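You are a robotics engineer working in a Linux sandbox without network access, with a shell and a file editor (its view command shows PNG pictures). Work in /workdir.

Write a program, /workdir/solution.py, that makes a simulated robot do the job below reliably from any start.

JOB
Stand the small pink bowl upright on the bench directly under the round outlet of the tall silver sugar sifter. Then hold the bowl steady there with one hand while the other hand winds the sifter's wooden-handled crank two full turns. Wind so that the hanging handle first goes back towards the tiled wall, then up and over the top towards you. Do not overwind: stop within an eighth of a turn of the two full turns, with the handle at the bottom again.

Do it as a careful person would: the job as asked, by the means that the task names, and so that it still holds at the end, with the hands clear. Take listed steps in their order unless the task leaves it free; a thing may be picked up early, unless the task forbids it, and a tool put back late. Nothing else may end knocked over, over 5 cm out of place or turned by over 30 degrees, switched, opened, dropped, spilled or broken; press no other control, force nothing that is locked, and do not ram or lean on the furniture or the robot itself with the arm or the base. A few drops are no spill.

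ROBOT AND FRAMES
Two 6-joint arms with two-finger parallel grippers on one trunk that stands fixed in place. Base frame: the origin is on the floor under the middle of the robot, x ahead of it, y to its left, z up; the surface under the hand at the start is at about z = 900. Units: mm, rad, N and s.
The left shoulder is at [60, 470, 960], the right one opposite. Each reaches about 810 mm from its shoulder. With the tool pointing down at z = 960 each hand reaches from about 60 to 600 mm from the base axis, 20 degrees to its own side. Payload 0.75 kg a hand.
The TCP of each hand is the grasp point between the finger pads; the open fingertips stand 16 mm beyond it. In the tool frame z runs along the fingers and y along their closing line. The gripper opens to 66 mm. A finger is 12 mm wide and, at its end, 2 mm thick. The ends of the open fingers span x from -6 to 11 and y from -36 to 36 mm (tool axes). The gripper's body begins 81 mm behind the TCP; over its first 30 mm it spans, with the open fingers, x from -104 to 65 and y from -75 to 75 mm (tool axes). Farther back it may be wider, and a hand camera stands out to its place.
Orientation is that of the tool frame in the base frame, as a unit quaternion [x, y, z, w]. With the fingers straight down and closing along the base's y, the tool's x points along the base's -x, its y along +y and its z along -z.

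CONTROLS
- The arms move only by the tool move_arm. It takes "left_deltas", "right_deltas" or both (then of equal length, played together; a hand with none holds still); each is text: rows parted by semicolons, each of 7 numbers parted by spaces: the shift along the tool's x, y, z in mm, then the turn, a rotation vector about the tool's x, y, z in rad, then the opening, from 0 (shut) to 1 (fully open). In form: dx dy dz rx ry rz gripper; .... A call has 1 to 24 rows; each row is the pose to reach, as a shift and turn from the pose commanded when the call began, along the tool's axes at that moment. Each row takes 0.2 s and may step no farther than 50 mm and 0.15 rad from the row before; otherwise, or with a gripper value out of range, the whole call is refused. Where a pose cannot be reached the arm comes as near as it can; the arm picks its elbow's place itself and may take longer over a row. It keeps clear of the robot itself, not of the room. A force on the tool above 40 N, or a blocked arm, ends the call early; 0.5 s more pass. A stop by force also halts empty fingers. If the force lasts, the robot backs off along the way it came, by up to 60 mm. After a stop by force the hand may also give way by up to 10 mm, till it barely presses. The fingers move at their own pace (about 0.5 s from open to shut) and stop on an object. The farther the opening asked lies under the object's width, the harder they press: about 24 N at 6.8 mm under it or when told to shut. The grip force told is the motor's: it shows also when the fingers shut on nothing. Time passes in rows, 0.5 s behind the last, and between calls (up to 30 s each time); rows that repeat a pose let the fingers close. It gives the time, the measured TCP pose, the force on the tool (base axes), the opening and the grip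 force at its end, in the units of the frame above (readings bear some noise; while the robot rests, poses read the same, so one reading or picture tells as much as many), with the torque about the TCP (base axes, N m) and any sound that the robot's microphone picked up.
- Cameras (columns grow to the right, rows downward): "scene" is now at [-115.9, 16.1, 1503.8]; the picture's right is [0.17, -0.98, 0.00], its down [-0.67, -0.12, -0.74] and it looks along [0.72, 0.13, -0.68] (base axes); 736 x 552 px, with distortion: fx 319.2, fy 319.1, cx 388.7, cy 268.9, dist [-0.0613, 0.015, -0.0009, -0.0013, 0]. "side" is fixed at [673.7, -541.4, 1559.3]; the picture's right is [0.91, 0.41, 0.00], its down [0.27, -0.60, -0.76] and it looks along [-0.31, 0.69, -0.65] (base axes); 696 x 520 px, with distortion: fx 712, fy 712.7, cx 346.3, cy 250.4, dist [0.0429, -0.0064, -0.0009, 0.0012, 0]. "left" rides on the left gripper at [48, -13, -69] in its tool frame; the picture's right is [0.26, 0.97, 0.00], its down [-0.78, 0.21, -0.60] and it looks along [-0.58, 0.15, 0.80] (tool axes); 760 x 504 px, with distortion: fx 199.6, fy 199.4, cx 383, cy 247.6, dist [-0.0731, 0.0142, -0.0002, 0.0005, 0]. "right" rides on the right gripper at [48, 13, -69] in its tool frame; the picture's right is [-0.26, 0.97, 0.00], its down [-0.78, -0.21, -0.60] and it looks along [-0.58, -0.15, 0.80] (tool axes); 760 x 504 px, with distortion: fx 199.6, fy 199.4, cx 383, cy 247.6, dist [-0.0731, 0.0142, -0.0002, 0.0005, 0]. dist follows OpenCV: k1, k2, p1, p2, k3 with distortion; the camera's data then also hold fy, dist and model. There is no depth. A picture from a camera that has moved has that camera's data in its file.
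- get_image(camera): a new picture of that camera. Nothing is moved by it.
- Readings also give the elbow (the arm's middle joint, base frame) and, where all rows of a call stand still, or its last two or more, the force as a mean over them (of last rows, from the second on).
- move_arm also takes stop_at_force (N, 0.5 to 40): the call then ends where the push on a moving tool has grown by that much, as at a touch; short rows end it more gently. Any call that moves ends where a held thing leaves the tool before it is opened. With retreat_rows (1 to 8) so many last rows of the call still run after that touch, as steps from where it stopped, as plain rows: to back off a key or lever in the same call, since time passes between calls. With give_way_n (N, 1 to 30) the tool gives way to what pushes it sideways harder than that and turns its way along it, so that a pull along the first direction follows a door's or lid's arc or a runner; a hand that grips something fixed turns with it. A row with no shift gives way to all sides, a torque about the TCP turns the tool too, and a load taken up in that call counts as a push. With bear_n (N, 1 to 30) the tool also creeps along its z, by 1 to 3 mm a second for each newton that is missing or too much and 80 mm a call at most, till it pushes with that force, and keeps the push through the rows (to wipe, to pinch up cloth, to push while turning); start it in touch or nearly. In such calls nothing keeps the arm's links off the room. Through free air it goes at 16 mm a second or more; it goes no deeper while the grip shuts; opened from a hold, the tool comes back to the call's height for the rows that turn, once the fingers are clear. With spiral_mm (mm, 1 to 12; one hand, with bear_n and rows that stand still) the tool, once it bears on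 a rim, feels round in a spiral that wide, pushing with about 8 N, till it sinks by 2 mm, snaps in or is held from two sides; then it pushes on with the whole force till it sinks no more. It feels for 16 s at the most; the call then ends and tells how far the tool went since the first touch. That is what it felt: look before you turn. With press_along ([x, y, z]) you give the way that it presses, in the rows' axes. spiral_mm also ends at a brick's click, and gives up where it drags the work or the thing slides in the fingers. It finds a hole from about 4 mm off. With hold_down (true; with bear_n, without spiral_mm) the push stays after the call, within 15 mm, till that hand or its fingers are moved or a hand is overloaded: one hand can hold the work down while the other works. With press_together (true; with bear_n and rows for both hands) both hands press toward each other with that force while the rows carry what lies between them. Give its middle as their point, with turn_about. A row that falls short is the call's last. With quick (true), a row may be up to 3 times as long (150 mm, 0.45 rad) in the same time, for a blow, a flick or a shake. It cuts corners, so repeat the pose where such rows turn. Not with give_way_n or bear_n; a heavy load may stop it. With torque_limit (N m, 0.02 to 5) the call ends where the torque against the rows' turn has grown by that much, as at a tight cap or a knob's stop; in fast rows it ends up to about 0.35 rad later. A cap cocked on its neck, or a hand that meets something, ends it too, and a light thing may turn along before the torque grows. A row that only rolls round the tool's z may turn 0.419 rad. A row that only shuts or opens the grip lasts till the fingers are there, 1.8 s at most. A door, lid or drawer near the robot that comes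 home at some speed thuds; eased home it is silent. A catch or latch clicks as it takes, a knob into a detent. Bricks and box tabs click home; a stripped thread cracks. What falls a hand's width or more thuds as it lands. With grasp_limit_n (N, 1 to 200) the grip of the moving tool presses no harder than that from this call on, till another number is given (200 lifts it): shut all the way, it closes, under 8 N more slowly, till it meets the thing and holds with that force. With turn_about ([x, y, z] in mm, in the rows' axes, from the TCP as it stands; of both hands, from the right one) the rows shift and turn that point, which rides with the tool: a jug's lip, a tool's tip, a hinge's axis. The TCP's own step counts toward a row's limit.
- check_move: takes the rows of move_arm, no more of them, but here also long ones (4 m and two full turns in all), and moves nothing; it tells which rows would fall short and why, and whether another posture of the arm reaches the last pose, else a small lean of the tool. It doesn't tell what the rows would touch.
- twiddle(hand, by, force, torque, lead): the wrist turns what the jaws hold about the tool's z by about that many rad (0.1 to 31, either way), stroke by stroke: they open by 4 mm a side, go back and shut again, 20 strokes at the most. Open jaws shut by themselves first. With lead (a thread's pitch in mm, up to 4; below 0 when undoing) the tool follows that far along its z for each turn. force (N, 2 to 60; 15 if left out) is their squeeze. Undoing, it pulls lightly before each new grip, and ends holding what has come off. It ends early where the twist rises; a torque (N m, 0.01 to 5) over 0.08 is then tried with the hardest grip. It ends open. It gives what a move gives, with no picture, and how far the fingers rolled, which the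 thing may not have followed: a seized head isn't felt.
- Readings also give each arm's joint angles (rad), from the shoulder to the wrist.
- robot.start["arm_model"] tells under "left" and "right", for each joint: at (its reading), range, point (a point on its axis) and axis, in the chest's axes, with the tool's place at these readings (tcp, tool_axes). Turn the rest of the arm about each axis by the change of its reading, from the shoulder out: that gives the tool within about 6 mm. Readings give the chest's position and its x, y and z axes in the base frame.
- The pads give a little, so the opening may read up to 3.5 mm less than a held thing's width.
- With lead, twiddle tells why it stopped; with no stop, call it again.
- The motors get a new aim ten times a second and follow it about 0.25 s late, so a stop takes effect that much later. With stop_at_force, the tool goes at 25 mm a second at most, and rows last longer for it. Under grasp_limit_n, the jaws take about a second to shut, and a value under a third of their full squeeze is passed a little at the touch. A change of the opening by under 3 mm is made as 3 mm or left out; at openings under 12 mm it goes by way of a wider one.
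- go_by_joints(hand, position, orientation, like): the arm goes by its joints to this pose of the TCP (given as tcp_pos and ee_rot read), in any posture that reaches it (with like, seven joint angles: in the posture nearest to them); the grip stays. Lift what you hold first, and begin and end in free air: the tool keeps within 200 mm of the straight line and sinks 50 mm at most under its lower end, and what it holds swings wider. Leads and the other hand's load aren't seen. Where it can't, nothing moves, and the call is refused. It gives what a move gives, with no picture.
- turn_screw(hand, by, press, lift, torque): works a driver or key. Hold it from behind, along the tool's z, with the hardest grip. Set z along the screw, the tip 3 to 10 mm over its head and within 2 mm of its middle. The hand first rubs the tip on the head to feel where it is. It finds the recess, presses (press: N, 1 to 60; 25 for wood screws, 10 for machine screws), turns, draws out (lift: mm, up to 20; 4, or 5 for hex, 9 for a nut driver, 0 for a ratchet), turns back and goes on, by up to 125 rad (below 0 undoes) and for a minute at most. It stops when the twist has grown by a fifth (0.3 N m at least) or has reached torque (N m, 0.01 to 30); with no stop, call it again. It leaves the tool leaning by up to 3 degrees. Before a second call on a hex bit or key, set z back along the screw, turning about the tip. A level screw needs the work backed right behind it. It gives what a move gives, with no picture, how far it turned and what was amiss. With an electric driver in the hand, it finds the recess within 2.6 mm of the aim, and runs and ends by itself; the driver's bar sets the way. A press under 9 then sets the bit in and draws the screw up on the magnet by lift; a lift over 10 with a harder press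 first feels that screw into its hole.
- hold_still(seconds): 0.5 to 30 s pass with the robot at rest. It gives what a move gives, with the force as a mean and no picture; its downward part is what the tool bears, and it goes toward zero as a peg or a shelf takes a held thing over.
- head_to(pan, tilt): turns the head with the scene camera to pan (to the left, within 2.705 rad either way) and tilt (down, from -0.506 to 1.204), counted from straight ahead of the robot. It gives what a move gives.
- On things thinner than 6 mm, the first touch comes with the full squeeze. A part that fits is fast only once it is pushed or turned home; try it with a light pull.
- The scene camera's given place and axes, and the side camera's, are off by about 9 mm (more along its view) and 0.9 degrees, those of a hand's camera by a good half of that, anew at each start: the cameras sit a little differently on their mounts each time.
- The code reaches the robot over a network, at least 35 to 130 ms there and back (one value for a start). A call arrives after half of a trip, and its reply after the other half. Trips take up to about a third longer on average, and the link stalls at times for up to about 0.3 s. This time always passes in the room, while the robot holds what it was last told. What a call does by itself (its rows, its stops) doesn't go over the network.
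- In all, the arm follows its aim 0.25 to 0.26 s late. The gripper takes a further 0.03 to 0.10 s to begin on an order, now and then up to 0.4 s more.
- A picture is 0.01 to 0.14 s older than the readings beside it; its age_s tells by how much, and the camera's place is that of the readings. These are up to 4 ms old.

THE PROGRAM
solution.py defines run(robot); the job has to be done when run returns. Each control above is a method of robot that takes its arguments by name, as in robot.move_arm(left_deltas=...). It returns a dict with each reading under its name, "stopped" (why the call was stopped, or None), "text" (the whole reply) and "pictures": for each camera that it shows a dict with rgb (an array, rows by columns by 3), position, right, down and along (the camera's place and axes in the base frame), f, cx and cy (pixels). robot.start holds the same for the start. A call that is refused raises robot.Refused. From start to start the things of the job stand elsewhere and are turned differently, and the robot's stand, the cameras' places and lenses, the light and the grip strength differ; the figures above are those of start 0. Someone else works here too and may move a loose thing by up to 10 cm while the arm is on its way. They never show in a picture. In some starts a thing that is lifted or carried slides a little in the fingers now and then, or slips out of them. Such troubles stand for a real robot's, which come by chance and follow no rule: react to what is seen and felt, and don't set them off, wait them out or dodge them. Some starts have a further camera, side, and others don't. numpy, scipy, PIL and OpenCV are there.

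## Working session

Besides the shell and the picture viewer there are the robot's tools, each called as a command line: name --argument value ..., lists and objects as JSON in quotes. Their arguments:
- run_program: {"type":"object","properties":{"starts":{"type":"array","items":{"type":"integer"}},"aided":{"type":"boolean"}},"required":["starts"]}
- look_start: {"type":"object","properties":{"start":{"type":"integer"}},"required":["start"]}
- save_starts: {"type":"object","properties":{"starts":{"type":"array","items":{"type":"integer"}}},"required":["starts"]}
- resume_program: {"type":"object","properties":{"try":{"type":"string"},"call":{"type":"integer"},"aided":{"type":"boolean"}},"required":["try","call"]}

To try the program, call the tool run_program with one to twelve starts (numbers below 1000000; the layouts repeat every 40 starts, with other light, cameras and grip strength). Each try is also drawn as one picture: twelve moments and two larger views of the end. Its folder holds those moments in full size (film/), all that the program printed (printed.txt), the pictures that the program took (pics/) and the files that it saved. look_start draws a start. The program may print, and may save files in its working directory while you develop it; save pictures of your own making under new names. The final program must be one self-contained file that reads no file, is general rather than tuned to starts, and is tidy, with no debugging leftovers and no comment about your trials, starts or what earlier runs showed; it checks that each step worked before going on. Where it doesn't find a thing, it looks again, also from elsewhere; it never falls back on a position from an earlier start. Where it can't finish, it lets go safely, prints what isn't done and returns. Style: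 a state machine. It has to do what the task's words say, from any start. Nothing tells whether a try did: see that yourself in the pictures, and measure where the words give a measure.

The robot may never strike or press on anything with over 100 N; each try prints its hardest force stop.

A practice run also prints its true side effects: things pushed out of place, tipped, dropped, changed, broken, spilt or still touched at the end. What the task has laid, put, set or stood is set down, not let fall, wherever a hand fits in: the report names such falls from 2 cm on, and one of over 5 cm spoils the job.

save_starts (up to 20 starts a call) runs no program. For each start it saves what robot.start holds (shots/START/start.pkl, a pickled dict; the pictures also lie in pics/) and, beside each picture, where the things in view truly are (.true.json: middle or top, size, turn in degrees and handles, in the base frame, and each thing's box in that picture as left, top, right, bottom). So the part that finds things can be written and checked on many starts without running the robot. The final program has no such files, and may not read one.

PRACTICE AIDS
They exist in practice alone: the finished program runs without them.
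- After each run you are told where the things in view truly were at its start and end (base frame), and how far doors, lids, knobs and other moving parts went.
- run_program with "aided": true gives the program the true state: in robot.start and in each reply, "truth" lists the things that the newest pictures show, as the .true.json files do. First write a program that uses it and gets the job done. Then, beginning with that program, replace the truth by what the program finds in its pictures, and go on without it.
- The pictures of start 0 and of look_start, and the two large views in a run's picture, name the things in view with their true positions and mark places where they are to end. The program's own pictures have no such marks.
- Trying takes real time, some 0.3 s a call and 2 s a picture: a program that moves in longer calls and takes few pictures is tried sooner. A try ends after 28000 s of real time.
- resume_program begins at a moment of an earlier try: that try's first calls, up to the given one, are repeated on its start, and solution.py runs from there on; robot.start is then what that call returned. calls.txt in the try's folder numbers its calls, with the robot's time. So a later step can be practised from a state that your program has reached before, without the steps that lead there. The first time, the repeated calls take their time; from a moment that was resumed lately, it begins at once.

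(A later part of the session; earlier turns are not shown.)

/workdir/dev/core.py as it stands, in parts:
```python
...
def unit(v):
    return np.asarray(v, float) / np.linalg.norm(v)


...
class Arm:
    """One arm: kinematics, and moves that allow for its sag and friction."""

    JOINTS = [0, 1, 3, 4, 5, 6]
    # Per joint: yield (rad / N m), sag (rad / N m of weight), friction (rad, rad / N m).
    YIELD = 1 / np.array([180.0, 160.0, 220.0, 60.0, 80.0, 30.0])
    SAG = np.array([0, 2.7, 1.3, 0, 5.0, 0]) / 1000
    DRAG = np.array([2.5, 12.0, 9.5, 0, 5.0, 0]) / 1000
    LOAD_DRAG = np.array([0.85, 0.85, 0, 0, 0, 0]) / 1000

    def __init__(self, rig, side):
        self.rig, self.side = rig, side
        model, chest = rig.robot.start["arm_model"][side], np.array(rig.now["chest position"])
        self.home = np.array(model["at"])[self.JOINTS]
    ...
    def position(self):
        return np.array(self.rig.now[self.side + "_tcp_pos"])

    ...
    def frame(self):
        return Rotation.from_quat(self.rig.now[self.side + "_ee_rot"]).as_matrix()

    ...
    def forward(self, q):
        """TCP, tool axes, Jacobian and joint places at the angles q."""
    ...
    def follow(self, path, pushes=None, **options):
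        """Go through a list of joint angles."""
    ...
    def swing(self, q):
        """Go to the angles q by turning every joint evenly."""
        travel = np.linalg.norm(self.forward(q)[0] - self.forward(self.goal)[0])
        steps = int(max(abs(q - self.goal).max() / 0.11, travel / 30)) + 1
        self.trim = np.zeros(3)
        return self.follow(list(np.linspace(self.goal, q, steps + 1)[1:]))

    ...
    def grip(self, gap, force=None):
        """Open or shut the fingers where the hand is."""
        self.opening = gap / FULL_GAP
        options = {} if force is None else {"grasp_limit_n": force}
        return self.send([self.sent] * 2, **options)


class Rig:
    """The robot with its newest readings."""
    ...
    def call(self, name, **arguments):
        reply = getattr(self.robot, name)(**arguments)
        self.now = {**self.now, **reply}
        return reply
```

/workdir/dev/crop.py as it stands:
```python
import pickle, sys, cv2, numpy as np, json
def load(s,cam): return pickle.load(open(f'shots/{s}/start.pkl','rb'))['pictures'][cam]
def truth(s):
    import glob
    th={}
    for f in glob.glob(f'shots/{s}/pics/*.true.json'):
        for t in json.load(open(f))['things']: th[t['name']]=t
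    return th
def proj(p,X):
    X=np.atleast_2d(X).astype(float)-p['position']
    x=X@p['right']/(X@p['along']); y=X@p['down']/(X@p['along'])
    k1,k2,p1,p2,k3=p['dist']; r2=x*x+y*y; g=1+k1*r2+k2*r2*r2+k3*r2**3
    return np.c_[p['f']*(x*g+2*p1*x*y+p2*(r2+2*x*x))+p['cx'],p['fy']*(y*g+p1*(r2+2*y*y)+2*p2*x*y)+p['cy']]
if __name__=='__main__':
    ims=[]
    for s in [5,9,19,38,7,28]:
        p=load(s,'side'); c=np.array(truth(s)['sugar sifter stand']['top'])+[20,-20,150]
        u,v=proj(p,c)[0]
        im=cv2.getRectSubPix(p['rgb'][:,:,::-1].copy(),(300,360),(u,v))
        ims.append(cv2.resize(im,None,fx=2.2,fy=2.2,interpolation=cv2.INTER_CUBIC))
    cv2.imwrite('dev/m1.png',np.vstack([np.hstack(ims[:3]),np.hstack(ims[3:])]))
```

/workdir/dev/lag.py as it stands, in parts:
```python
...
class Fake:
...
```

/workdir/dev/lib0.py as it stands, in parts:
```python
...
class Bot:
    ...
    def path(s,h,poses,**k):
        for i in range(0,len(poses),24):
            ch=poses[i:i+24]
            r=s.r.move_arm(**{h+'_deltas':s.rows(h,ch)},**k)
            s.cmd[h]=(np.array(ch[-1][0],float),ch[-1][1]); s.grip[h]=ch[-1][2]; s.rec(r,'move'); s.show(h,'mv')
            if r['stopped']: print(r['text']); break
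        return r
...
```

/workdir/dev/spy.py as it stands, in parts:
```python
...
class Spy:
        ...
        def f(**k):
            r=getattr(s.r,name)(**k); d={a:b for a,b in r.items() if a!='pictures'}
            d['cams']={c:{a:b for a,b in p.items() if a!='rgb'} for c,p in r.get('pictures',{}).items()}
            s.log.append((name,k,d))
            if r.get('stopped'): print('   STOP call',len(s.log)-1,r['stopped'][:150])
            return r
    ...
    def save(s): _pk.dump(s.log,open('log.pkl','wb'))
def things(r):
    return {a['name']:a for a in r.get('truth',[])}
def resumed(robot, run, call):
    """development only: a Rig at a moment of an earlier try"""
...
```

View /workdir/runs/012_start5/film.png

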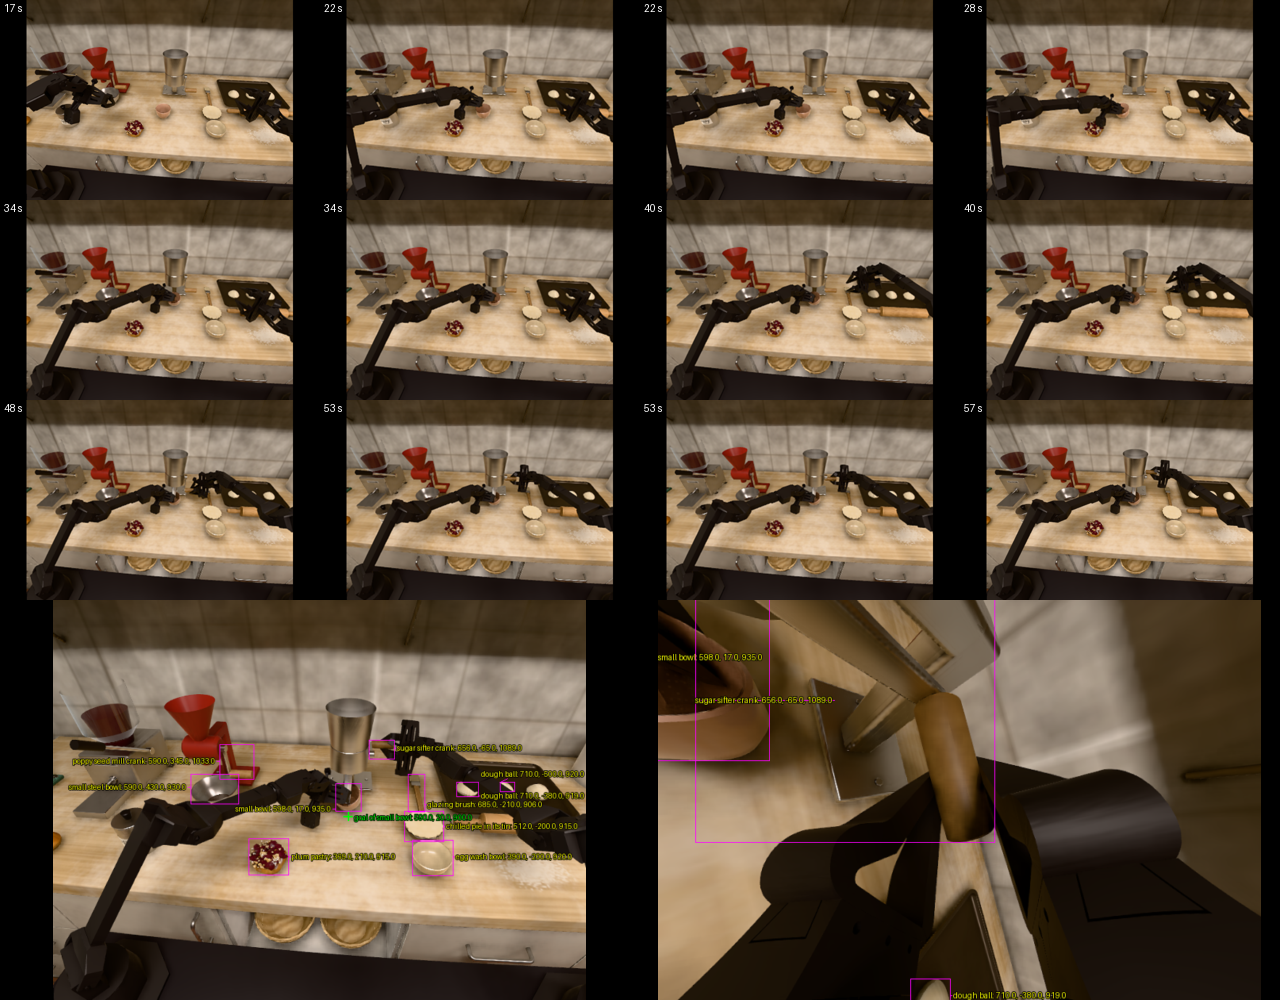

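```bash
cd /workdir; cat runs/008_start5/printed.txt | head -80; cat dev/shape.py; cat shots/5/pics/*scene.true.json | head -c 3000
```

```text
[  63.9  -49.4  196.4   -9.6  105.6 -279.8] 0.0005937552245384384
[0.2 0.9 0.4] [  63.4  -49.6  196.5   -9.1  105.4 -280.1]
[ 36.9 -30.2 243.1 -27.9 -60.  179.2] 0.042367089407452305
[-0.9 -0.9  0.1] [ 36.7 -30.7 243.3 -28.4 -59.3 179.8]
pic 7 scene  bowl [491.0, 74.0, 928.0] 0 crank 0.0 L [ 330.3  291.2 1119.9] 66.0 R [ 438.6 -291.3 1109.8] 66.0
pic 8 left  bowl [491.0, 74.0, 928.0] 0 crank 0.0 L [ 330.3  291.2 1119.9] 66.0 R [ 438.6 -291.3 1109.8] 66.0
pic 9 right  bowl [491.0, 74.0, 928.0] 0 crank 0.0 L [ 330.3  291.2 1119.9] 66.0 R [ 438.6 -291.3 1109.8] 66.0
pic 11 left above bowl [491.0, 74.0, 928.0] 0 crank 0.0 L [ 471.4  127.  1033.3] 44.0 R [ 438.6 -291.3 1109.8] 66.0
pic 12 scene  bowl [491.0, 74.0, 928.0] 0 crank 0.0 L [ 471.4  127.  1033.3] 44.0 R [ 438.6 -291.3 1109.8] 66.0
pic 14 left above2 bowl [491.0, 74.0, 928.0] 0 crank 0.0 L [507.7 107.7 989.2] 44.0 R [ 438.6 -291.3 1109.8] 66.0
pic 19 left at bowl [487.0, 74.0, 930.0] 7 crank 0.0 L [507.1 107.4 941.6] 44.1 R [ 438.6 -291.3 1109.8] 66.0
pic 20 side  bowl [487.0, 74.0, 931.0] 7 crank 0.0 L [507.1 107.4 941.6] 44.1 R [ 438.6 -291.3 1109.8] 66.0
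pic 22 left gripped bowl [488.0, 78.0, 932.0] 12 crank 0.0 L [507.5 107.7 941.3] 13.7 R [ 438.5 -291.5 1109.8] 66.0
pic 23 side  bowl [488.0, 78.0, 932.0] 12 crank 0.0 L [507.5 107.7 941.3] 13.7 R [ 438.5 -291.5 1109.8] 66.0
pic 25 left lifted bowl [497.0, 73.0, 935.0] 21 crank 0.0 L [509.3 110.6 947.6] 9.0 R [ 438.5 -291.5 1109.8] 66.0
pic 28 left mid bowl [534.0, 51.0, 936.0] 16 crank 0.0 L [545.   88.7 952.7] 9.4 R [ 438.5 -291.5 1109.8] 66.0
pic 29 side  bowl [534.0, 51.0, 936.0] 16 crank 0.0 L [545.   88.7 952.7] 9.4 R [ 438.5 -291.5 1109.8] 66.0
pic 31 left over bowl [594.0, 17.0, 933.0] 16 crank 0.0 L [604.5  54.7 949.6] 9.3 R [ 438.4 -291.5 1109.8] 66.0
pic 32 side  bowl [594.0, 17.0, 933.0] 16 crank 0.0 L [604.5  54.7 949.6] 9.3 R [ 438.4 -291.5 1109.8] 66.0
pic 34 left down bowl [597.0, 17.0, 934.0] 18 crank 0.0 L [607.5  56.  946.6] 9.0 R [ 438.4 -291.5 1109.8] 66.0
pic 35 side  bowl [597.0, 17.0, 934.0] 18 crank 0.0 L [607.5  56.  946.6] 9.0 R [ 438.4 -291.5 1109.8] 66.0
pic 36 scene  bowl [597.0, 17.0, 934.0] 18 crank 0.0 L [607.5  56.  946.6] 9.0 R [ 438.4 -291.5 1109.8] 66.0
pic 37 right  bowl [597.0, 17.0, 934.0] 18 crank 0.0 L [607.5  56.  946.6] 9.0 R [ 438.4 -291.5 1109.8] 66.0
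pic 39 right far bowl [598.0, 18.0, 934.0] 18 crank 0.0 L [607.7  56.5 945.8] 8.9 R [ 487.8 -148.3 1046.8] 66.0
pic 41 right near bowl [598.0, 18.0, 934.0] 19 crank 0.0 L [607.7  56.7 945.7] 8.9 R [ 543.  -115.9 1018.7] 66.0
pic 43 right at bowl [598.0, 18.0, 934.0] 19 crank 0.0 L [607.8  56.7 945.7] 8.9 R [ 589.5  -85.  1016.1] 66.0
pic 45 right gripped bowl [598.0, 18.0, 934.0] 19 crank 0.0 L [607.8  56.7 945.6] 8.9 R [ 590.1  -85.1 1016.5] 23.6
wind to 30 got 29 F 4.2 ct 1.9 rho 2.4 dy -0.2 force [-21.7, -12.1, -3.5] 22.5 [ 60.9  62.3 142.1  14.1 -44.2 145.7]
wind to 59 got 55 F 5.1 ct 3.6 rho 5.5 dy -0.9 force [-20.4, -10.4, -9.3] 20.8 [ 57.4  69.8 125.7   7.3 -42.8 145.7]
pic 48 right  bowl [598.0, 18.0, 934.0] 19 crank 51.4 L [607.7  56.7 945.6] 8.9 R [ 664.4  -86.  1048.3] 20.8
wind to 85 got 75 F 6.4 ct 4.7 rho 5.8 dy -1.8 force [-9.8, -5.3, -8.7] 20.4 [ 55.3  73.8 114.7   0.  -45.4 145.7]
wind to 105 got 93 F 8.1 ct 4.9 rho 4.6 dy -3.1 force [24.0, 12.4, -22.1] 20.4 [ 54.8  73.8 109.4  -1.  -45.9 144. ]
pic 51 right  bowl [598.0, 17.0, 934.0] 19 crank 90.0 L [607.8  56.7 945.6] 8.9 R [ 684.1  -88.2 1103.2] 20.4
   STOP call 52 stopped in row 3 (right hand): the force on the tool passed its limit at 40 N (the readings are from after the stop); the commanded pose is now the me
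wind to 123 got 96 F 12.3 ct 4.3 rho 3.3 dy -2.9 force [-3.1, -0.9, -2.1] 20.2 [ 54.8  73.8 108.6  -0.7 -46.4 143.3]
   STOP call 53 stopped in row 4 (right hand): the force on the tool passed its limit at 40 N (the readings are from after the stop); the commanded pose is now the me
wind to 126 got 98 F 15.0 ct 4.2 rho 2.5 dy -3.0 force [5.9, 3.4, 1.3] 20.2 [ 54.8  73.8 108.   -1.4 -46.8 143.8]
pic 54 right  bowl [598.0, 18.0, 934.0] 19 crank 95.5 L [607.8  56.7 945.8] 8.9 R [ 684.4  -88.1 1111.5] 20.2
   STOP call 55 stopped in row 3 (right hand): the force on the tool passed its limit at 40 N (the readings are from after the stop); the commanded pose is now the me
wind to 128 got 98 F 15.0 ct 4.0 rho 1.1 dy -3.3 force [10.8, 6.7, 1.0] 20.2 [ 54.8  73.7 108.4  -0.7 -46.8 143.3]
   STOP call 56 stopped in row 3 (right hand): the force on the tool passed its limit at 40 N (the readings are from after the stop); the commanded pose is now the me
wind to 128 got 98 F 15.0 ct 4.0 rho 0.6 dy -3.1 force [2.7, 3.1, 0.0] 20.2 [ 54.8  73.7 108.4  -1.2 -46.9 143.5]
pic 57 right  bowl [599.0, 17.0, 934.0] 19 crank 95.4 L [607.6  56.5 946. ] 8.8 R [ 683.9  -88.2 1111.7] 20.2
   STOP call 58 stopped in row 3 (right hand): the force on the tool passed its limit at 40 N (the readings are from after the stop); the commanded pose is now the me
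wind to 128 got 98 F 15.0 ct 4.0 rho 0.0 dy -3.4 force [0.5, 0.9, -1.1] 20.3 [ 54.8  73.7 108.7  -1.4 -47.6 143.6]
   STOP call 59 stopped in row 3 (right hand): the force on the tool passed its limit at 40 N (the readings are from after the stop); the commanded pose is now the me
wind to 128 got 99 F 15.0 ct 4.0 rho -0.0 dy -3.4 force [4.2, 3.8, -0.6] 20.3 [ 54.8  73.7 108.7  -0.9 -48.  142.8]
pic 60 right  bowl [599.0, 17.0, 934.0] 19 crank 95.6 L [607.6  56.4 946. ] 8.8 R [ 683.5  -88.5 1112. ] 20.3
   STOP call 61 stopped in row 3 (right hand): the force on the tool passed its limit at 40 N (the readings are from after the stop); the commanded pose is now the me
wind to 129 got 99 F 15.0 ct 4.0 rho -0.1 dy -3.5 force [12.9, 7.7, 1.5] 20.3 [ 54.6  73.7 108.9  -1.6 -48.2 143.5]
   STOP call 62 stopped in row 3 (right hand): the force on the tool passed its limit at 40 N (the readings are from after the stop); the commanded pose is now the me
wind to 129 got 99 F 15.0 ct 4.0 rho -0.0 dy -3.5 force [14.5, 9.6, 1.0] 20.3 [ 54.6  73.7 108.9  -1.9 -48.2 143.8]
pic 63 right  bowl [599.0, 17.0, 934.0] 19 crank 95.7 L [607.6  56.4 946. ] 8.8 R [ 683.4  -88.6 1112.2] 20.3
   STOP call 64 stopped in row 3 (right hand): the force on the tool passed its limit at 40 N (the readings are from after the stop); the commanded pose is now the me
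wind to 129 got 98 F 15.0 ct 4.0 rho -1.3 dy -4.2 force [-4.6, -3.4, -0.3] 20.6 [ 54.6  73.3 109.6  -1.9 -48.7 143.8]
   STOP call 65 stopped in row 3 (right hand): the force on the tool passed its limit at 40 N (the readings are from after the stop); the commanded pose is now the me
wind to 128 got 99 F 15.0 ct 4.0 rho -0.7 dy -4.2 force [14.4, 9.0, 1.4] 20.6 [ 54.6  73.3 109.6  -2.1 -48.7 143.8]
pic 66 right  bowl [599.0, 17.0, 934.0] 19 crank 95.7 L [607.6  56.5 946. ] 8.8 R [ 682.3  -89.3 1111.7] 20.6
   STOP call 67 stopped in row 3 (right hand): the force on the tool passed its limit at 40 N (the readings are from after the stop); the commanded pose is now the me
wind to 129 got 101 F 15.0 ct 4.0 rho 0.5 dy -4.1 force [24.5, 16.5, 4.5] 20.5 [ 54.6  73.3 108.7  -1.9 -48.7 143.5]
   STOP call 68 stopped in row 3 (right hand): the force on the tool passed its limit at 40 N (the readings are from after the stop); the commanded pose is now the me
wind to 131 got 101 F 15.0 ct 3.8 rho 0.1 dy -4.3 force [10.8, 6.2, 1.0] 20.4 [ 54.6  73.1 109.1  -2.1 -48.7 143.6]
   STOP call 69 stopped in row 3 (right hand): the force on the tool passed its limit at 40 N (the readings are from after the stop); the commanded pose is now the me
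wind to 131 got 101 F 15.0 ct 3.8 rho 0.1 dy -4.3 force [11.3, 7.2, -0.2] 20.4 [ 54.6  73.1 109.1  -1.6 -48.7 143.1]
   STOP call 70 stopped in row 3 (right hand): the force on the tool passed its limit at 40 N (the readings are from after the stop); the commanded pose is now the me
wind to 131 got 101 F 15.0 ct 3.8 rho 0.1 dy -4.3 force [10.9, 7.6, 0.1] 20.4 [ 54.6  73.1 109.1  -1.7 -48.7 143.1]
   STOP call 71 stopped in row 3 (right hand): the force on the tool passed its limit at 40 N (the readings are from after the stop); the commanded pose is now the me
wind to 131 got 101 F 15.0 ct 3.8 rho 0.0 dy -4.3 force [10.9, 6.1, 1.0] 20.4 [ 54.6  73.1 109.1  -1.7 -48.7 143.1]
   STOP call 72 stopped in row 3 (right hand): the force on the tool passed its limit at 40 N (the readings are from after the stop); the commanded pose is now the me
wind to 131 got 102 F 15.0 ct 3.8 rho -0.2 dy -4.5 force [12.8, 7.3, 2.1] 20.5 [ 54.6  73.  109.3  -1.7 -48.9 143.1]
   STOP call 73 stopped in row 3 (right hand): the force on the tool passed its limit at 40 N (the readings are from after the stop); the commanded pose is now the me
wind to 132 got 101 F 15.0 ct 3.8 rho -0.1 dy -4.4 force [12.4, 7.6, 0.9] 20.5 [ 54.6  73.  109.3  -1.7 -48.9 143.1]
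   STOP call 74 stopped in row 3 (right hand): the force on the tool passed its limit at 40 N (the readings are from after the stop); the commanded pose is now the me
wind to 131 got 102 F 15.0 ct 3.8 rho 0.1 dy -4.6 force [12.1, 8.5, 1.7] 20.5 [ 54.6  73.  109.1  -1.7 -48.7 142.9]
   STOP call 75 stopped in row 3 (right hand): the force on the tool passed its limit at 40 N (the readings are from after the stop); the commanded pose is now the me
wind to 132 got 102 F 15.0 ct 3.8 rho -0.1 dy -4.8 force [10.5, 7.4, 2.0] 20.5 [ 54.6  73.  109.3  -1.4 -49.  142.6]
   STOP call 76 stopped in row 3 (right hand): the force on the tool passed its limit at 40 N (the readings are from after the stop); the commanded pose is now the me
wind to 132 got 102 F 15.0 ct 3.8 rho -0.1 dy -4.8 force [12.4, 8.9, 0.5] 20.5 [ 54.8  73.  109.3  -1.  -49.  142.4]
   STOP call 77 stopped in row 3 (right hand): the force on the tool passed its limit at 40 N (the readings are from after the stop); the commanded pose is now the me
wind to 132 got 102 F 15.0 ct 3.8 rho -0.7 dy -5.1 force [9.6, 5.7, 1.4] 20.7 [ 54.8  72.8 109.8  -0.7 -49.4 142.1]
import sys; sys.path.insert(0,'dev')
from crop import *
from scipy.spatial.transform import Rotation as Rot
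from scipy.ndimage import map_coordinates
np.set_printoptions(precision=1, suppress=True, linewidth=200)
a=np.linspace(0,2*np.pi,72,endpoint=False); C,S=np.cos(a),np.sin(a)
def lathe(*prof): return np.vstack([np.c_[r*C,r*S,np.full(72,z)] for r,z in prof])
def rod(r,y0,y1,z): return np.vstack([np.c_[r*C,np.full(72,y),z+r*S] for y in(y0,y1)])
def box(x0,x1,y0,y1,z0,z1): return np.array([[x,y,z] for x in(x0,x1) for y in(y0,y1) for z in(z0,z1)],float)
P0=dict(rt=62,zt=329,rr=49,zr=222,rc=51,zb=165,hr=11,h0=-66,h1=-126,ur=11,u1=-64,p0=91,p1=195,pw=78,pz=12,q0=112,q1=141,qw=14,qz=212,az=188,br=42,bm=39,bz=26,bf=20,hz=115,uz=200)
K=list(P0)
def solids(p,B):
    return dict(handle=rod(p['hr'],p['h0'],p['h1'],p['hz']),hub=rod(p['ur'],-52,p['u1'],p['uz']),hopper=lathe((p['rr'],p['zr']),(p['rt'],p['zt'])),drum=lathe((p['rc'],p['zb']),(p['rc'],p['zr'])),
      arm=box(50,p['q1'],-p['qw'],p['qw'],p['az'],p['qz']),post=box(p['q0'],p['q1'],-p['qw'],p['qw'],p['pz'],p['az']),plate=box(p['p0'],p['p1'],-p['pw'],p['pw'],1,p['pz']),
      bowl=lathe((p['bf'],0),(p['bm'],p['bz']),(p['br'],54),(p['br']-1.5,56))+B)
def cam(p,e):
    p=dict(p); R=Rot.from_rotvec(e[3:]*0.01).as_matrix()
    for k in('right','down','along'): p[k]=R@p[k]
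    p['position']=p['position']+e[:3]*6; return p
def samples(p,sol,T):
    hulls={}; out=[]
    for n,X in sol.items():
        uv=proj(p,X+T); idx=cv2.convexHull(uv.astype(np.float32),returnPoints=False)[:,0]; hulls[n]=(uv,idx)
    for n,(uv,idx) in hulls.items():
        j=np.roll(idx,-1); L=np.linalg.norm(uv[j]-uv[idx],axis=1); cs=np.r_[0,np.cumsum(L)]; s=np.arange(1,cs[-1],3.0); k=np.searchsorted(cs,s)-1; f=(s-cs[k])/L[k]
        t=(uv[j]-uv[idx])[k]/L[k,None]; nr=np.c_[t[:,1],-t[:,0]]; pt=uv[idx[k]]*(1-f[:,None])+uv[j[k]]*f[:,None]
        ok=np.ones(len(s),bool)
        for m,(uv2,idx2) in hulls.items():
            if m!=n and not(n in('handle','hub') and m in('drum','hopper','plate','post')):
                h=uv2[idx2].astype(np.float32); ok&=np.array([cv2.pointPolygonTest(h,(float(q[0]),float(q[1])),True)<-1.5 for q in pt+nr])
        H,W=p['rgb'].shape[:2]; ok&=(pt[:,0]>12)&(pt[:,0]<W-12)&(pt[:,1]>12)&(pt[:,1]<H-12)
        out.append((n,idx[k][ok],j[k][ok],f[ok],nr[ok]))
    return out
def pts(p,sol,T,sm): return np.vstack([proj(p,sol[n][i]*(1-f[:,None])+sol[n][j]*f[:,None]+T) for n,i,j,f,_ in sm if len(i)])
if __name__=='__main__':
    ss=[0,1,2,3,4,5,7,9,10,11,14,16,19,21,22,23,25,27,28,29,31,32,34,35,36,38,39]
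    V=[load(s,'side') for s in ss]; T=[np.array(truth(s)['sugar sifter stand']['top']) for s in ss]; B=[np.array(truth(s)['small bowl']['centre'])-t-[0,0,28] for s,t in zip(ss,T)]
    G=[cv2.GaussianBlur(np.log(v['rgb'].astype(np.float32)+10),(0,0),0.7) for v in V]
    x=np.array([P0[k] for k in K],float); E=np.zeros((len(ss),6))
    for i in range(len(ss)):
        sol=solids(P0,B[i]); sm=samples(V[i],sol,T[i]); uv=pts(V[i],sol,T[i],sm); nr=np.vstack([s[4] for s in sm])
        gx=cv2.Sobel(G[i],-1,1,0)/8; gy=cv2.Sobel(G[i],-1,0,1)/8; best=(-1,)
        for du in range(-24,25,2):
            for dv in range(-24,25,2):
                u=np.clip(uv[:,0]+du,0,695).astype(int); v=np.clip(uv[:,1]+dv,0,519).astype(int)
                sc=np.minimum(np.linalg.norm(gx[v,u]*nr[:,:1]+gy[v,u]*nr[:,1:],axis=1),0.12).mean()
                if sc>best[0]: best=(sc,du,dv)
        E[i,3:]=(V[i]['right']*best[2]-V[i]['down']*best[1])/V[i]['f']*100
    for it,L in enumerate([6,5,4,4,3,3,2.5,2,2]):
        n=len(K); Hh=np.zeros((n+6*len(ss),)*2); g=np.zeros(len(Hh)); rr=[]
        for i in range(len(ss)):
            p=cam(V[i],E[i]); sol=solids(dict(zip(K,x)),B[i]); sm=samples(p,sol,T[i]); uv=pts(p,sol,T[i],sm); nr=np.vstack([s[4] for s in sm])
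            d=np.arange(-L-0.5,L+0.6,0.25); q=uv[:,None]+d[None,:,None]*nr[:,None]
            pr=np.stack([map_coordinates(G[i][...,c],[q[...,1],q[...,0]],order=1) for c in range(3)],-1); gr=np.linalg.norm(pr[:,4:]-pr[:,:-4],axis=2); r=d[2:-2][gr.argmax(1)]
            w=np.minimum(gr.max(1)/0.1,1)/(1+(r/(L/4))**2)**2*0.5; rr.append(np.median(abs(r)))
            J=np.zeros((len(uv),len(Hh)))
            for k in range(n): J[:,k]=((pts(p,solids(dict(zip(K,x+np.eye(n)[k]*0.1)),B[i]),T[i],sm)-uv)*nr).sum(1)*10
            for k in range(6): J[:,n+6*i+k]=((pts(cam(V[i],E[i]+np.eye(6)[k]*0.01),sol,T[i],sm)-uv)*nr).sum(1)*100
            Hh+=J.T@(J*w[:,None]); g+=J.T@(w*r)
        pw=np.r_[np.full(n,0.3 if it>1 else 100),np.ones(6*len(ss))]; pw[K.index('hz')]=pw[K.index('uz')]=1e4
        Hh+=np.diag(pw); g[n:]-=E.ravel(); dx=np.linalg.solve(Hh,g); x+=dx[:n]; E+=dx[n:].reshape(-1,6)
    print({k:round(float(v),1) for k,v in zip(K,x)},np.round(rr,2)); print(E.mean(0),E.std(0))
    ims=[]
    for i in (5,7,12):
        p=cam(V[i],E[i]); sol=solids(dict(zip(K,x)),B[i]); uv=pts(p,sol,T[i],samples(p,sol,T[i])); im=cv2.resize(p['rgb'][:,:,::-1],None,fx=2,fy=2,interpolation=cv2.INTER_CUBIC)
        for u,v in uv*2+0.5: cv2.circle(im,(int(u),int(v)),1,(0,255,0),-1)
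        ims.append(im[130:900,700:1392])
    cv2.imwrite('dev/m1.png',np.hstack(ims))
{"time_s": 0.0, "things": [{"name": "small bowl", "centre": [491.0, 74.0, 928.0], "size": [84.0, 84.0, 56.0], "yaw": -132.0, "tilt": 0, "foot_top_z": [900.0, 956.0], "box": [368, 222, 407, 264]}, {"name": "sugar sifter stand", "top": [590.0, 20.0, 900.0], "size": [140.0, 140.0], "yaw": 180.0}, {"name": "sugar sifter crank", "centre": [590.0, -65.0, 1033.0], "handles": [[590.0, -78.0, 1015.0]], "moves": "turns", "axis": [0.0, -1.0, 0.0], "pivot": [590.0, -33.0, 1100.0], "now": 0.0, "shut_open": [0.0, 360.0], "box": [445, 142, 481, 193]}, {"name": "plum pastry", "centre": [369.0, 210.0, 915.0], "corners": [[393.0, 168.0, 909.0], [395.0, 250.0, 922.0], [349.0, 248.0, 927.0], [325.0, 187.0, 931.0]], "top_z": 934.0, "box": [279, 265, 333, 313]}, {"name": "egg wash bowl", "centre": [390.0, -200.0, 920.0], "size": [100.0, 100.0, 41.0], "yaw": 180.0, "tilt": 0, "foot_top_z": [900.0, 941.0], "box": [502, 271, 558, 319]}, {"name": "chilled pie in its tin", "centre": [512.0, -200.0, 915.0], "size": [110.0, 110.0, 30.0], "yaw": 180.0, "tilt": 0, "foot_top_z": [900.0, 930.0], "box": [493, 231, 546, 272]}, {"name": "poppy seed mill crank", "centre": [590.0, 345.0, 1033.0], "handles": [[590.0, 332.0, 1015.0]], "moves": "turns", "axis": [0.0, -1.0, 0.0], "pivot": [590.0, 377.0, 1100.0], "now": 0.0, "shut_open": [0.0, 360.0], "box": [260, 171, 285, 182]}]}
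```

```bash
cd /workdir; sed -i 's/YIELD = 1 \/ np.array(\[180.0, 160.0, 220.0, 60.0, 80.0, 30.0\])/YIELD = 1 \/ np.array([180.0, 208.0, 370.0, 60.0, 87.0, 30.0])/' dev/core.py
cat > dev/wind1.py <<'EOF'


class Stroke:
    """Postures that carry the handle round with the elbow parked, so that only the wrist lifts."""

    RADIUS = 85.0

    def __init__(self, arm, centre):
        self.arm, self.centre = arm, np.array(centre, float)
        out = self.centre - arm.shoulder
        self.far = 90 + np.degrees(np.arctan2(out[2], out[0]))
        self.longest = np.linalg.norm(self.point(self.far) - arm.shoulder)
        self.shortest = np.linalg.norm(self.point(self.far + 180) - arm.shoulder)
        self.wrists = np.arange(-1.75, 1.75, 0.02)
        low, high = arm.straight + 0.1, 1.7
        for _ in range(12):
            self.elbow = (low + high) / 2
            if max(self.span(w) for w in self.wrists[50:95:2]) > self.longest:
                low = self.elbow
            else:
                high = self.elbow
        self.spans = np.array([self.span(w) for w in self.wrists])

    def point(self, angle):
        a = np.radians(angle)
        return self.centre + self.RADIUS * np.array([np.sin(a), 0, -np.cos(a)])

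    def bent(self, wrist):
        return np.array([0.6, 0.6, self.elbow, 0.3 * np.tanh((wrist / 0.6) ** 3), wrist, 1.57])

    def span(self, wrist):
        return np.linalg.norm(self.arm.forward(self.bent(wrist))[0] - self.arm.shoulder)

    def posture(self, angle, aside=0.0):
        """Joint angles at a crank angle; the wrist bends up beyond the far point, down before it."""
        arm, target = self.arm, self.point(angle)
        top = self.spans.argmax()
        distance = np.linalg.norm(target - arm.shoulder)
        share = (distance - self.shortest) / (self.longest - self.shortest)
        distance -= (self.longest - self.spans[top]) * share ** 3
        part = slice(top + 1) if angle > self.far else slice(None, top - 1, -1)
        q = self.bent(np.interp(distance, self.spans[part], self.wrists[part]))
        way = unit(target - arm.shoulder)
        for _ in range(8):
            tcp, axes, jacobian, _ = arm.forward(q)
            q[:2] += np.linalg.lstsq(jacobian[:3, :2], arm.shoulder + way * distance - tcp, rcond=None)[0]
            q[5] += np.arctan(axes[1, 1] / axes[1, 0])
        q[0] -= aside / distance
        return q

    def angle(self, position, frame, guess):
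        """The crank angle near `guess` that best suits a handle between the fingers."""
        angles = guess + np.arange(-60, 60, 0.5)
        local = np.array([self.point(a) - position for a in angles])
        across = local @ frame[:, 1]
        depth = local @ unit(frame[:, 2] * [1, 0, 1])
        best = np.argmin(across ** 2 + 0.05 * depth ** 2)
        return angles[best], across[best], depth[best]
EOF
cat > /tmp/t1.py <<'EOF'
import sys; sys.path.insert(0,'/workdir/dev')
from lag import *
exec(open('/workdir/dev/wind1.py').read())
st=pickle.load(open('/workdir/shots/5/start.pkl','rb')); rig=Rig(Fake(st)); R=rig.right
print(R.limits)
for S in ([590,20],[640,70],[640,120]):
    s=Stroke(R,[S[0],S[1]-112,1100]); print(S,s.elbow,s.longest,s.spans.max(),s.far)
    for a in range(-165,230,15):
        q=s.posture(a); p,f,J,pts=R.forward(q); cam=p+f@[70,0,-55]
        psi=np.degrees(np.arctan2(f[2,2],f[0,2]))
        print(a,q*100,'err',p-s.point(a),'k %.2f'%f[1,2],'rel %.0f'%((a-psi)%360),'cam',cam-[S[0],S[1],900],'wrist z %.0f'%pts[4,2])
EOF
python /tmp/t1.py
```

```text
[[-3.1  3.1]
 [-1.8  1.2]
 [ 0.   3.1]
 [-3.1  3.1]
 [-1.8  2.2]
 [-3.1  3.1]]
[590, 20] 1.1519327030969249 737.344539790663 737.3545672835758 104.7994320700601
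-165 [ 61.7  31.7 115.2  15.1  49.3 171.1] err [0. 0. 0.] k 0.59 rel 223 cam [-97.9 -88.2 322.1] wrist z 1257
-150 [ 61.3  29.5 115.2  24.6  63.  172.3] err [0. 0. 0.] k 0.62 rel 246 cam [-112.1  -91.   325.1] wrist z 1267
-135 [ 61.4  28.7 115.2  28.8  74.8 178.3] err [0. 0. 0.] k 0.62 rel 270 cam [-121.5  -91.7  321.3] wrist z 1270
-120 [ 61.8  29.3 115.2  29.8  84.4 185.8] err [0. 0. 0.] k 0.61 rel 292 cam [-126.4  -90.3  310.8] wrist z 1267
-105 [ 62.1  31.2 115.2  30.   91.5 191.9] err [0. 0. 0.] k 0.59 rel 313 cam [-126.9  -87.9  295. ] wrist z 1259
-90 [ 62.2  34.  115.2  30.   95.9 195.8] err [0. 0. 0.] k 0.57 rel 333 cam [-123.6  -85.3  275.7] wrist z 1247
-75 [ 61.8  37.5 115.2  30.   97.4 197.4] err [0. 0. 0.] k 0.54 rel 351 cam [-116.7  -83.2  254.8] wrist z 1231
-60 [ 61.   41.2 115.2  30.   95.9 196.7] err [0. 0. 0.] k 0.53 rel 7 cam [-106.8  -81.7  234.3] wrist z 1213
-45 [ 60.   45.  115.2  29.9  91.4 194.1] err [0. 0. 0.] k 0.52 rel 21 cam [-94.6 -81.1 215.9] wrist z 1195
-30 [ 58.9  48.6 115.2  29.8  84.2 189.8] err [0. 0. 0.] k 0.52 rel 33 cam [-80.9 -81.2 200.6] wrist z 1177
-15 [ 57.9  51.8 115.2  28.7  74.5 184.8] err [0. 0. 0.] k 0.53 rel 43 cam [-66.5 -81.3 188.6] wrist z 1162
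0 [ 57.6  54.5 115.2  24.4  62.6 181.4] err [0. 0. 0.] k 0.52 rel 51 cam [-52.3 -80.5 179.8] wrist z 1148
15 [ 58.   56.9 115.2  14.8  48.9 182.3] err [0. 0. 0.] k 0.50 rel 58 cam [-38.4 -78.6 174.2] wrist z 1136
30 [ 57.8  59.1 115.2   5.5  34.3 183.2] err [0. 0. 0.] k 0.49 rel 64 cam [-25.4 -78.  172.9] wrist z 1125
45 [ 56.9  61.1 115.2   0.9  18.9 179.5] err [0. 0. 0.] k 0.50 rel 70 cam [-14.5 -79.  175.5] wrist z 1114
60 [ 56.   62.9 115.2   0.    2.9 171.7] err [0. 0. 0.] k 0.51 rel 76 cam [ -6.3 -80.3 180.5] wrist z 1105
75 [ 55.3  64.6 115.2  -0.4 -13.7 162.9] err [0. 0. 0.] k 0.52 rel 81 cam [ -0.9 -81.1 186.9] wrist z 1096
90 [ 54.8  66.1 115.2  -3.8 -30.3 157. ] err [0. 0. 0.] k 0.53 rel 86 cam [  1.5 -81.7 194.1] wrist z 1088
105 [ 53.7  67.6 115.2 -13.4 -47.  156.2] err [0. 0. 0.] k 0.55 rel 91 cam [  0.3 -83.8 201. ] wrist z 1081
120 [ 52.1  68.4 115.2 -24.  -62.  156. ] err [0. 0. 0.] k 0.58 rel 96 cam [ -4.4 -87.3 207.6] wrist z 1076
135 [ 51.1  69.9 115.2 -29.4 -79.  148.9] err [0. 0. 0.] k 0.60 rel 100 cam [-10.3 -89.2 210.7] wrist z 1068
150 [ 51.3  71.9 115.2 -30.  -96.3 137.2] err [0. 0. 0.] k 0.59 rel 104 cam [-17.  -88.2 211.8] wrist z 1058
165 [  52.1   74.2  115.2  -30.  -112.9  125.8] err [0. 0. 0.] k 0.57 rel 109 cam [-25.3 -85.8 211.4] wrist z 1046
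180 [  53.3   76.7  115.2  -30.  -128.5  115.6] err [0. 0. 0.] k 0.54 rel 115 cam [-35.2 -82.5 208.8] wrist z 1032
195 [  54.7   79.6  115.2  -30.  -143.1  106.6] err [0. 0. 0.] k 0.50 rel 122 cam [-46.4 -78.7 203.2] wrist z 1017
210 [  56.4   82.9  115.2  -30.  -156.3   99.1] err [0. 0. 0.] k 0.46 rel 131 cam [-58.  -74.8 194.2] wrist z 999
225 [  58.    86.5  115.2  -30.  -167.8   93.1] err [0. 0. 0.] k 0.42 rel 141 cam [-68.9 -71.3 181.4] wrist z 980
[640, 70] 0.29641302012627124 804.8032275867804 804.7518889840162 103.57268795712761
-165 [ 58.8  80.3  29.6  30.   91.6 170.2] err [-0. -0. -0.] k 0.69 rel 228 cam [-95.6 -98.8 330.4] wrist z 1262
-150 [ 59.8  78.4  29.6  30.  104.2 181.6] err [0. 0. 0.] k 0.68 rel 252 cam [-107.8  -98.   332.4] wrist z 1272
-135 [ 60.9  77.8  29.6  30.  115.2 191.8] err [0. 0. 0.] k 0.66 rel 275 cam [-116.3  -96.   327.3] wrist z 1275
-120 [ 61.8  78.4  29.6  30.  124.2 200.2] err [0. 0. 0.] k 0.64 rel 297 cam [-120.8  -93.3  315.6] wrist z 1271
-105 [ 62.3  80.2  29.6  30.  130.9 206.2] err [0. 0. 0.] k 0.61 rel 318 cam [-121.6  -90.2  298.7] wrist z 1262
-90 [ 62.5  82.7  29.6  30.  134.9 209.8] err [0. 0. 0.] k 0.58 rel 337 cam [-118.7  -87.4  278.7] wrist z 1249
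-75 [ 62.2  85.9  29.6  30.  136.1 211.1] err [0. 0. 0.] k 0.57 rel 354 cam [-112.3  -85.3  257.4] wrist z 1232
-60 [ 61.5  89.3  29.6  30.  134.3 210.1] err [0. 0. 0.] k 0.55 rel 10 cam [-102.9  -84.3  236.9] wrist z 1213
-45 [ 60.4  92.7  29.6  30.  129.8 207.1] err [0. 0. 0.] k 0.56 rel 24 cam [-91.1 -84.3 218.6] wrist z 1194
-30 [ 59.2  95.9  29.6  30.  122.7 202.3] err [0. 0. 0.] k 0.56 rel 35 cam [-77.7 -85.3 203.6] wrist z 1176
-15 [ 57.8  98.9  29.6  30.  113.3 195.7] err [0. 0. 0.] k 0.58 rel 46 cam [-63.8 -86.8 192.3] wrist z 1160
0 [ 56.6 101.4  29.6  30.  101.9 187.6] err [0. 0. 0.] k 0.60 rel 54 cam [-50.2 -88.5 184.7] wrist z 1145
15 [ 55.6 103.6  29.6  29.9  89.  178.1] err [-0. -0. -0.] k 0.61 rel 61 cam [-37.6 -90.  180.3] wrist z 1132
30 [ 55.1 105.5  29.6  28.8  74.8 168.5] err [-0. -0. -0.] k 0.61 rel 67 cam [-26.4 -90.4 178.5] wrist z 1122
45 [ 55.7 106.9  29.6  22.5  59.5 162.7] err [-0. -0. -0.] k 0.59 rel 72 cam [-16.3 -88.3 179. ] wrist z 1113
60 [ 56.8 108.3  29.6  10.9  43.5 162.7] err [-0. -0. -0.] k 0.56 rel 77 cam [ -7.6 -84.8 181.9] wrist z 1105
75 [ 57.2 109.7  29.6   2.7  27.  160.4] err [-0. -0. -0.] k 0.54 rel 81 cam [ -1.7 -83.3 187.4] wrist z 1097
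90 [ 57.2 111.2  29.6   0.1  10.2 153. ] err [-0. -0. -0.] k 0.54 rel 86 cam [  1.1 -82.8 194. ] wrist z 1088
105 [ 57.4 112.6  29.6  -0.   -6.4 143.5] err [-0. -0. -0.] k 0.53 rel 91 cam [  1.  -81.8 201.2] wrist z 1080
120 [ 57.9 114.1  29.6  -1.8 -23.6 135.6] err [-0. -0. -0.] k 0.51 rel 95 cam [ -1.9 -80.2 207.6] wrist z 1071
135 [ 58.1 115.7  29.6  -8.8 -40.3 133.1] err [-0. -0. -0.] k 0.50 rel 100 cam [ -7.7 -79.3 212.6] wrist z 1061
150 [ 57.4 117.2  29.6 -20.5 -56.5 134.6] err [-0. -0. -0.] k 0.52 rel 105 cam [-16.1 -80.6 214.4] wrist z 1052
165 [ 56.8 118.8  29.6 -28.2 -72.2 131.8] err [-0. -0. -0.] k 0.53 rel 110 cam [-25.7 -81.5 213.4] wrist z 1043
180 [ 57.3 120.8  29.6 -29.9 -87.2 124.1] err [-0. -0. -0.] k 0.51 rel 116 cam [-36.3 -79.9 210.3] wrist z 1031
195 [  58.3  123.2   29.6  -30.  -101.2  116.2] err [-0. -0. -0.] k 0.48 rel 123 cam [-47.8 -77.1 204.4] wrist z 1016
210 [  59.5  126.    29.6  -30.  -113.9  109.4] err [0. 0. 0.] k 0.45 rel 132 cam [-59.3 -74.2 194.8] wrist z 999
225 [  60.6  129.2   29.6  -30.  -124.9  103.9] err [0. 0. 0.] k 0.42 rel 142 cam [-70.  -71.5 181.5] wrist z 980
[640, 120] 0.29641302012627124 832.4711617432156 804.7518889840162 103.57268795712761
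-165 [ 66.1  85.9  29.6  27.5  69.7 158.9] err [-2.7 -2.3 -1.1] k 0.72 rel 217 cam [-107.  -105.4  313.7] wrist z 1232
-150 [ 66.7  83.8  29.6  29.7  82.8 170. ] err [-1.1 -1.  -0.4] k 0.73 rel 241 cam [-119.5 -105.6  319.1] wrist z 1243
-135 [ 67.6  82.8  29.6  30.   94.4 182.1] err [-0.3 -0.3 -0.1] k 0.73 rel 265 cam [-128.  -104.1  317.3] wrist z 1249
-120 [ 68.4  83.   29.6  30.  104.  192.5] err [-0.1 -0.1 -0. ] k 0.71 rel 288 cam [-132.4 -101.7  308.6] wrist z 1248
-105 [ 68.9  84.3  29.6  30.  111.1 200.2] err [-0. -0. -0.] k 0.69 rel 310 cam [-132.9  -98.9  293.9] wrist z 1240
-90 [ 69.   86.6  29.6  30.  115.4 204.9] err [0. 0. 0.] k 0.66 rel 329 cam [-129.9  -96.3  275.3] wrist z 1228
-75 [ 68.7  89.6  29.6  30.  116.6 206.7] err [0. 0. 0.] k 0.65 rel 347 cam [-123.5  -94.2  254.8] wrist z 1212
-60 [ 67.9  92.9  29.6  30.  114.8 205.8] err [0. 0. 0.] k 0.64 rel 2 cam [-114.3  -93.1  234.4] wrist z 1193
-45 [ 66.9  96.3  29.6  30.  110.  202.5] err [-0. -0. -0.] k 0.64 rel 16 cam [-102.9  -92.9  215.6] wrist z 1174
-30 [ 65.7  99.7  29.6  30.  102.4 196.8] err [-0.1 -0.1 -0. ] k 0.64 rel 27 cam [-90.1 -93.6 199.3] wrist z 1155
-15 [ 64.4 102.9  29.6  30.   92.3 189. ] err [-0.4 -0.4 -0. ] k 0.65 rel 36 cam [-77.  -94.9 186. ] wrist z 1136
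0 [ 63.4 105.8  29.6  29.5  80.4 179.7] err [-1.4 -1.2 -0.1] k 0.66 rel 44 cam [-64.2 -96.5 175.7] wrist z 1120
15 [ 62.9 108.2  29.6  26.6  67.1 171.3] err [-3.3 -2.6 -0.3] k 0.65 rel 50 cam [-52.4 -97.2 168.2] wrist z 1105
30 [ 63.1 110.1  29.6  18.1  53.3 167.8] err [-6.3 -4.9 -0.7] k 0.62 rel 56 cam [-41.6 -96.6 163.9] wrist z 1094
45 [ 63.3 111.6  29.6   8.4  39.7 166.7] err [-10.3  -7.7  -1.3] k 0.60 rel 62 cam [-32.4 -96.7 163.9] wrist z 1085
60 [ 63.  112.7  29.6   2.7  26.8 163.2] err [-14.7 -10.8  -2.2] k 0.59 rel 69 cam [-25.8 -98.7 168.1] wrist z 1079
75 [ 62.5 113.2  29.6   0.5  15.  157.1] err [-18.7 -13.5  -3.3] k 0.59 rel 76 cam [ -22.1 -100.9  175.5] wrist z 1076
90 [ 62.3 113.3  29.6   0.    4.2 149.8] err [-21.3 -15.3  -4.5] k 0.58 rel 83 cam [ -21.1 -102.2  185.1] wrist z 1076
105 [ 62.5 113.   29.6  -0.   -5.5 142.8] err [-22.  -15.9  -5.4] k 0.57 rel 91 cam [ -22.6 -102.1  196.1] wrist z 1077
120 [ 63.1 113.1  29.6  -0.6 -16.3 135.9] err [-20.6 -15.1  -5.8] k 0.56 rel 99 cam [ -26.  -100.2  205.8] wrist z 1077
135 [ 64.  113.5  29.6  -2.8 -27.3 130.6] err [-17.4 -13.   -5.5] k 0.55 rel 106 cam [-31.4 -97.  214. ] wrist z 1075
150 [ 64.7 114.3  29.6  -8.2 -39.3 127.8] err [-13.3 -10.2  -4.6] k 0.55 rel 113 cam [-38.5 -93.6 218.8] wrist z 1069
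165 [ 64.9 115.7  29.6 -17.3 -52.2 127.7] err [-9.  -7.1 -3.3] k 0.55 rel 120 cam [-46.7 -91.2 219. ] wrist z 1061
180 [ 64.7 117.6  29.6 -26.  -65.8 126.2] err [-5.3 -4.4 -2.1] k 0.56 rel 126 cam [-55.5 -89.6 214.4] wrist z 1050
195 [ 65.2 120.1  29.6 -29.4 -79.4 120. ] err [-2.7 -2.3 -1.1] k 0.56 rel 133 cam [-64.5 -86.8 206.3] wrist z 1035
210 [ 66.1 123.2  29.6 -30.  -92.4 112.4] err [-1.1 -1.  -0.4] k 0.54 rel 141 cam [-73.9 -83.3 194.9] wrist z 1016
225 [  67.1  126.8   29.6  -30.  -104.1  105.7] err [-0.3 -0.3 -0.1] k 0.51 rel 151 cam [-82.9 -80.1 180.1] wrist z 995
```

```bash
cd /workdir; cat > dev/e6.py <<'EOF'
def run(robot):
    spy,rig=resumed(robot,'008_start5',37)
    try: job(rig)
    finally: spy.save()
def job(rig):
    R=rig.right
    def crank():
        return things(rig.call('get_image',camera='right')).get('sugar sifter crank',{}).get('now')
    s=Stroke(R,[590,20-112,1100]); F=5.0
    def on(a):
        R.opening=44/66
        R.swing(s.posture(a,70))
        R.follow([s.posture(a,d) for d in (50,30,15,0)]); print('at',R.position-s.point(a),crank())
        R.grip(0,5); print('gripped',R.gap,R.position-s.point(a),crank())
    def off(a):
        R.follow([s.posture(a)]*2); R.grip(44); R.follow([s.posture(a,d) for d in (20,45,70)]); print('off',crank())
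    def wind(a,end):
        nonlocal F
        got=a
        while a<end:
            to=min(a+30,end); aa=np.linspace(a,to,5)[1:]
            push=[]
            for x in aa:
                t=np.array([np.cos(np.radians(x)),0,np.sin(np.radians(x))]); y=R.forward(s.posture(x))[1][:,1]; c=t@y
                push.append(F*(y*c+0.25*t)/(c*c+0.25))
            ok=R.follow([s.posture(x) for x in aa],push); a=to
            got,ac,dp=s.angle(R.position,R.frame,to)
            print('to %.0f got %.0f across %.1f depth %.1f dy %.1f'%(to,got,ac,dp,R.position[1]-s.centre[1]),'true',crank(),'f',np.round(rig.now['right_force']),R.gap,'dq',np.round((R.angles-s.posture(to))*1000))
            if not ok: return None
        return got
    on(0); a=wind(0,200)
    if a is None: return
    off(a); a-=360; on(a); a=wind(a,200)
    if a is None: return
    off(a); a-=360; on(a); a=wind(a,0)
    if a is None: return
    off(a); rig.call('get_image',camera='side')
EOF
cat dev/core.py dev/spy.py dev/wind1.py dev/e6.py > solution.py
```

```text
(no output)
```

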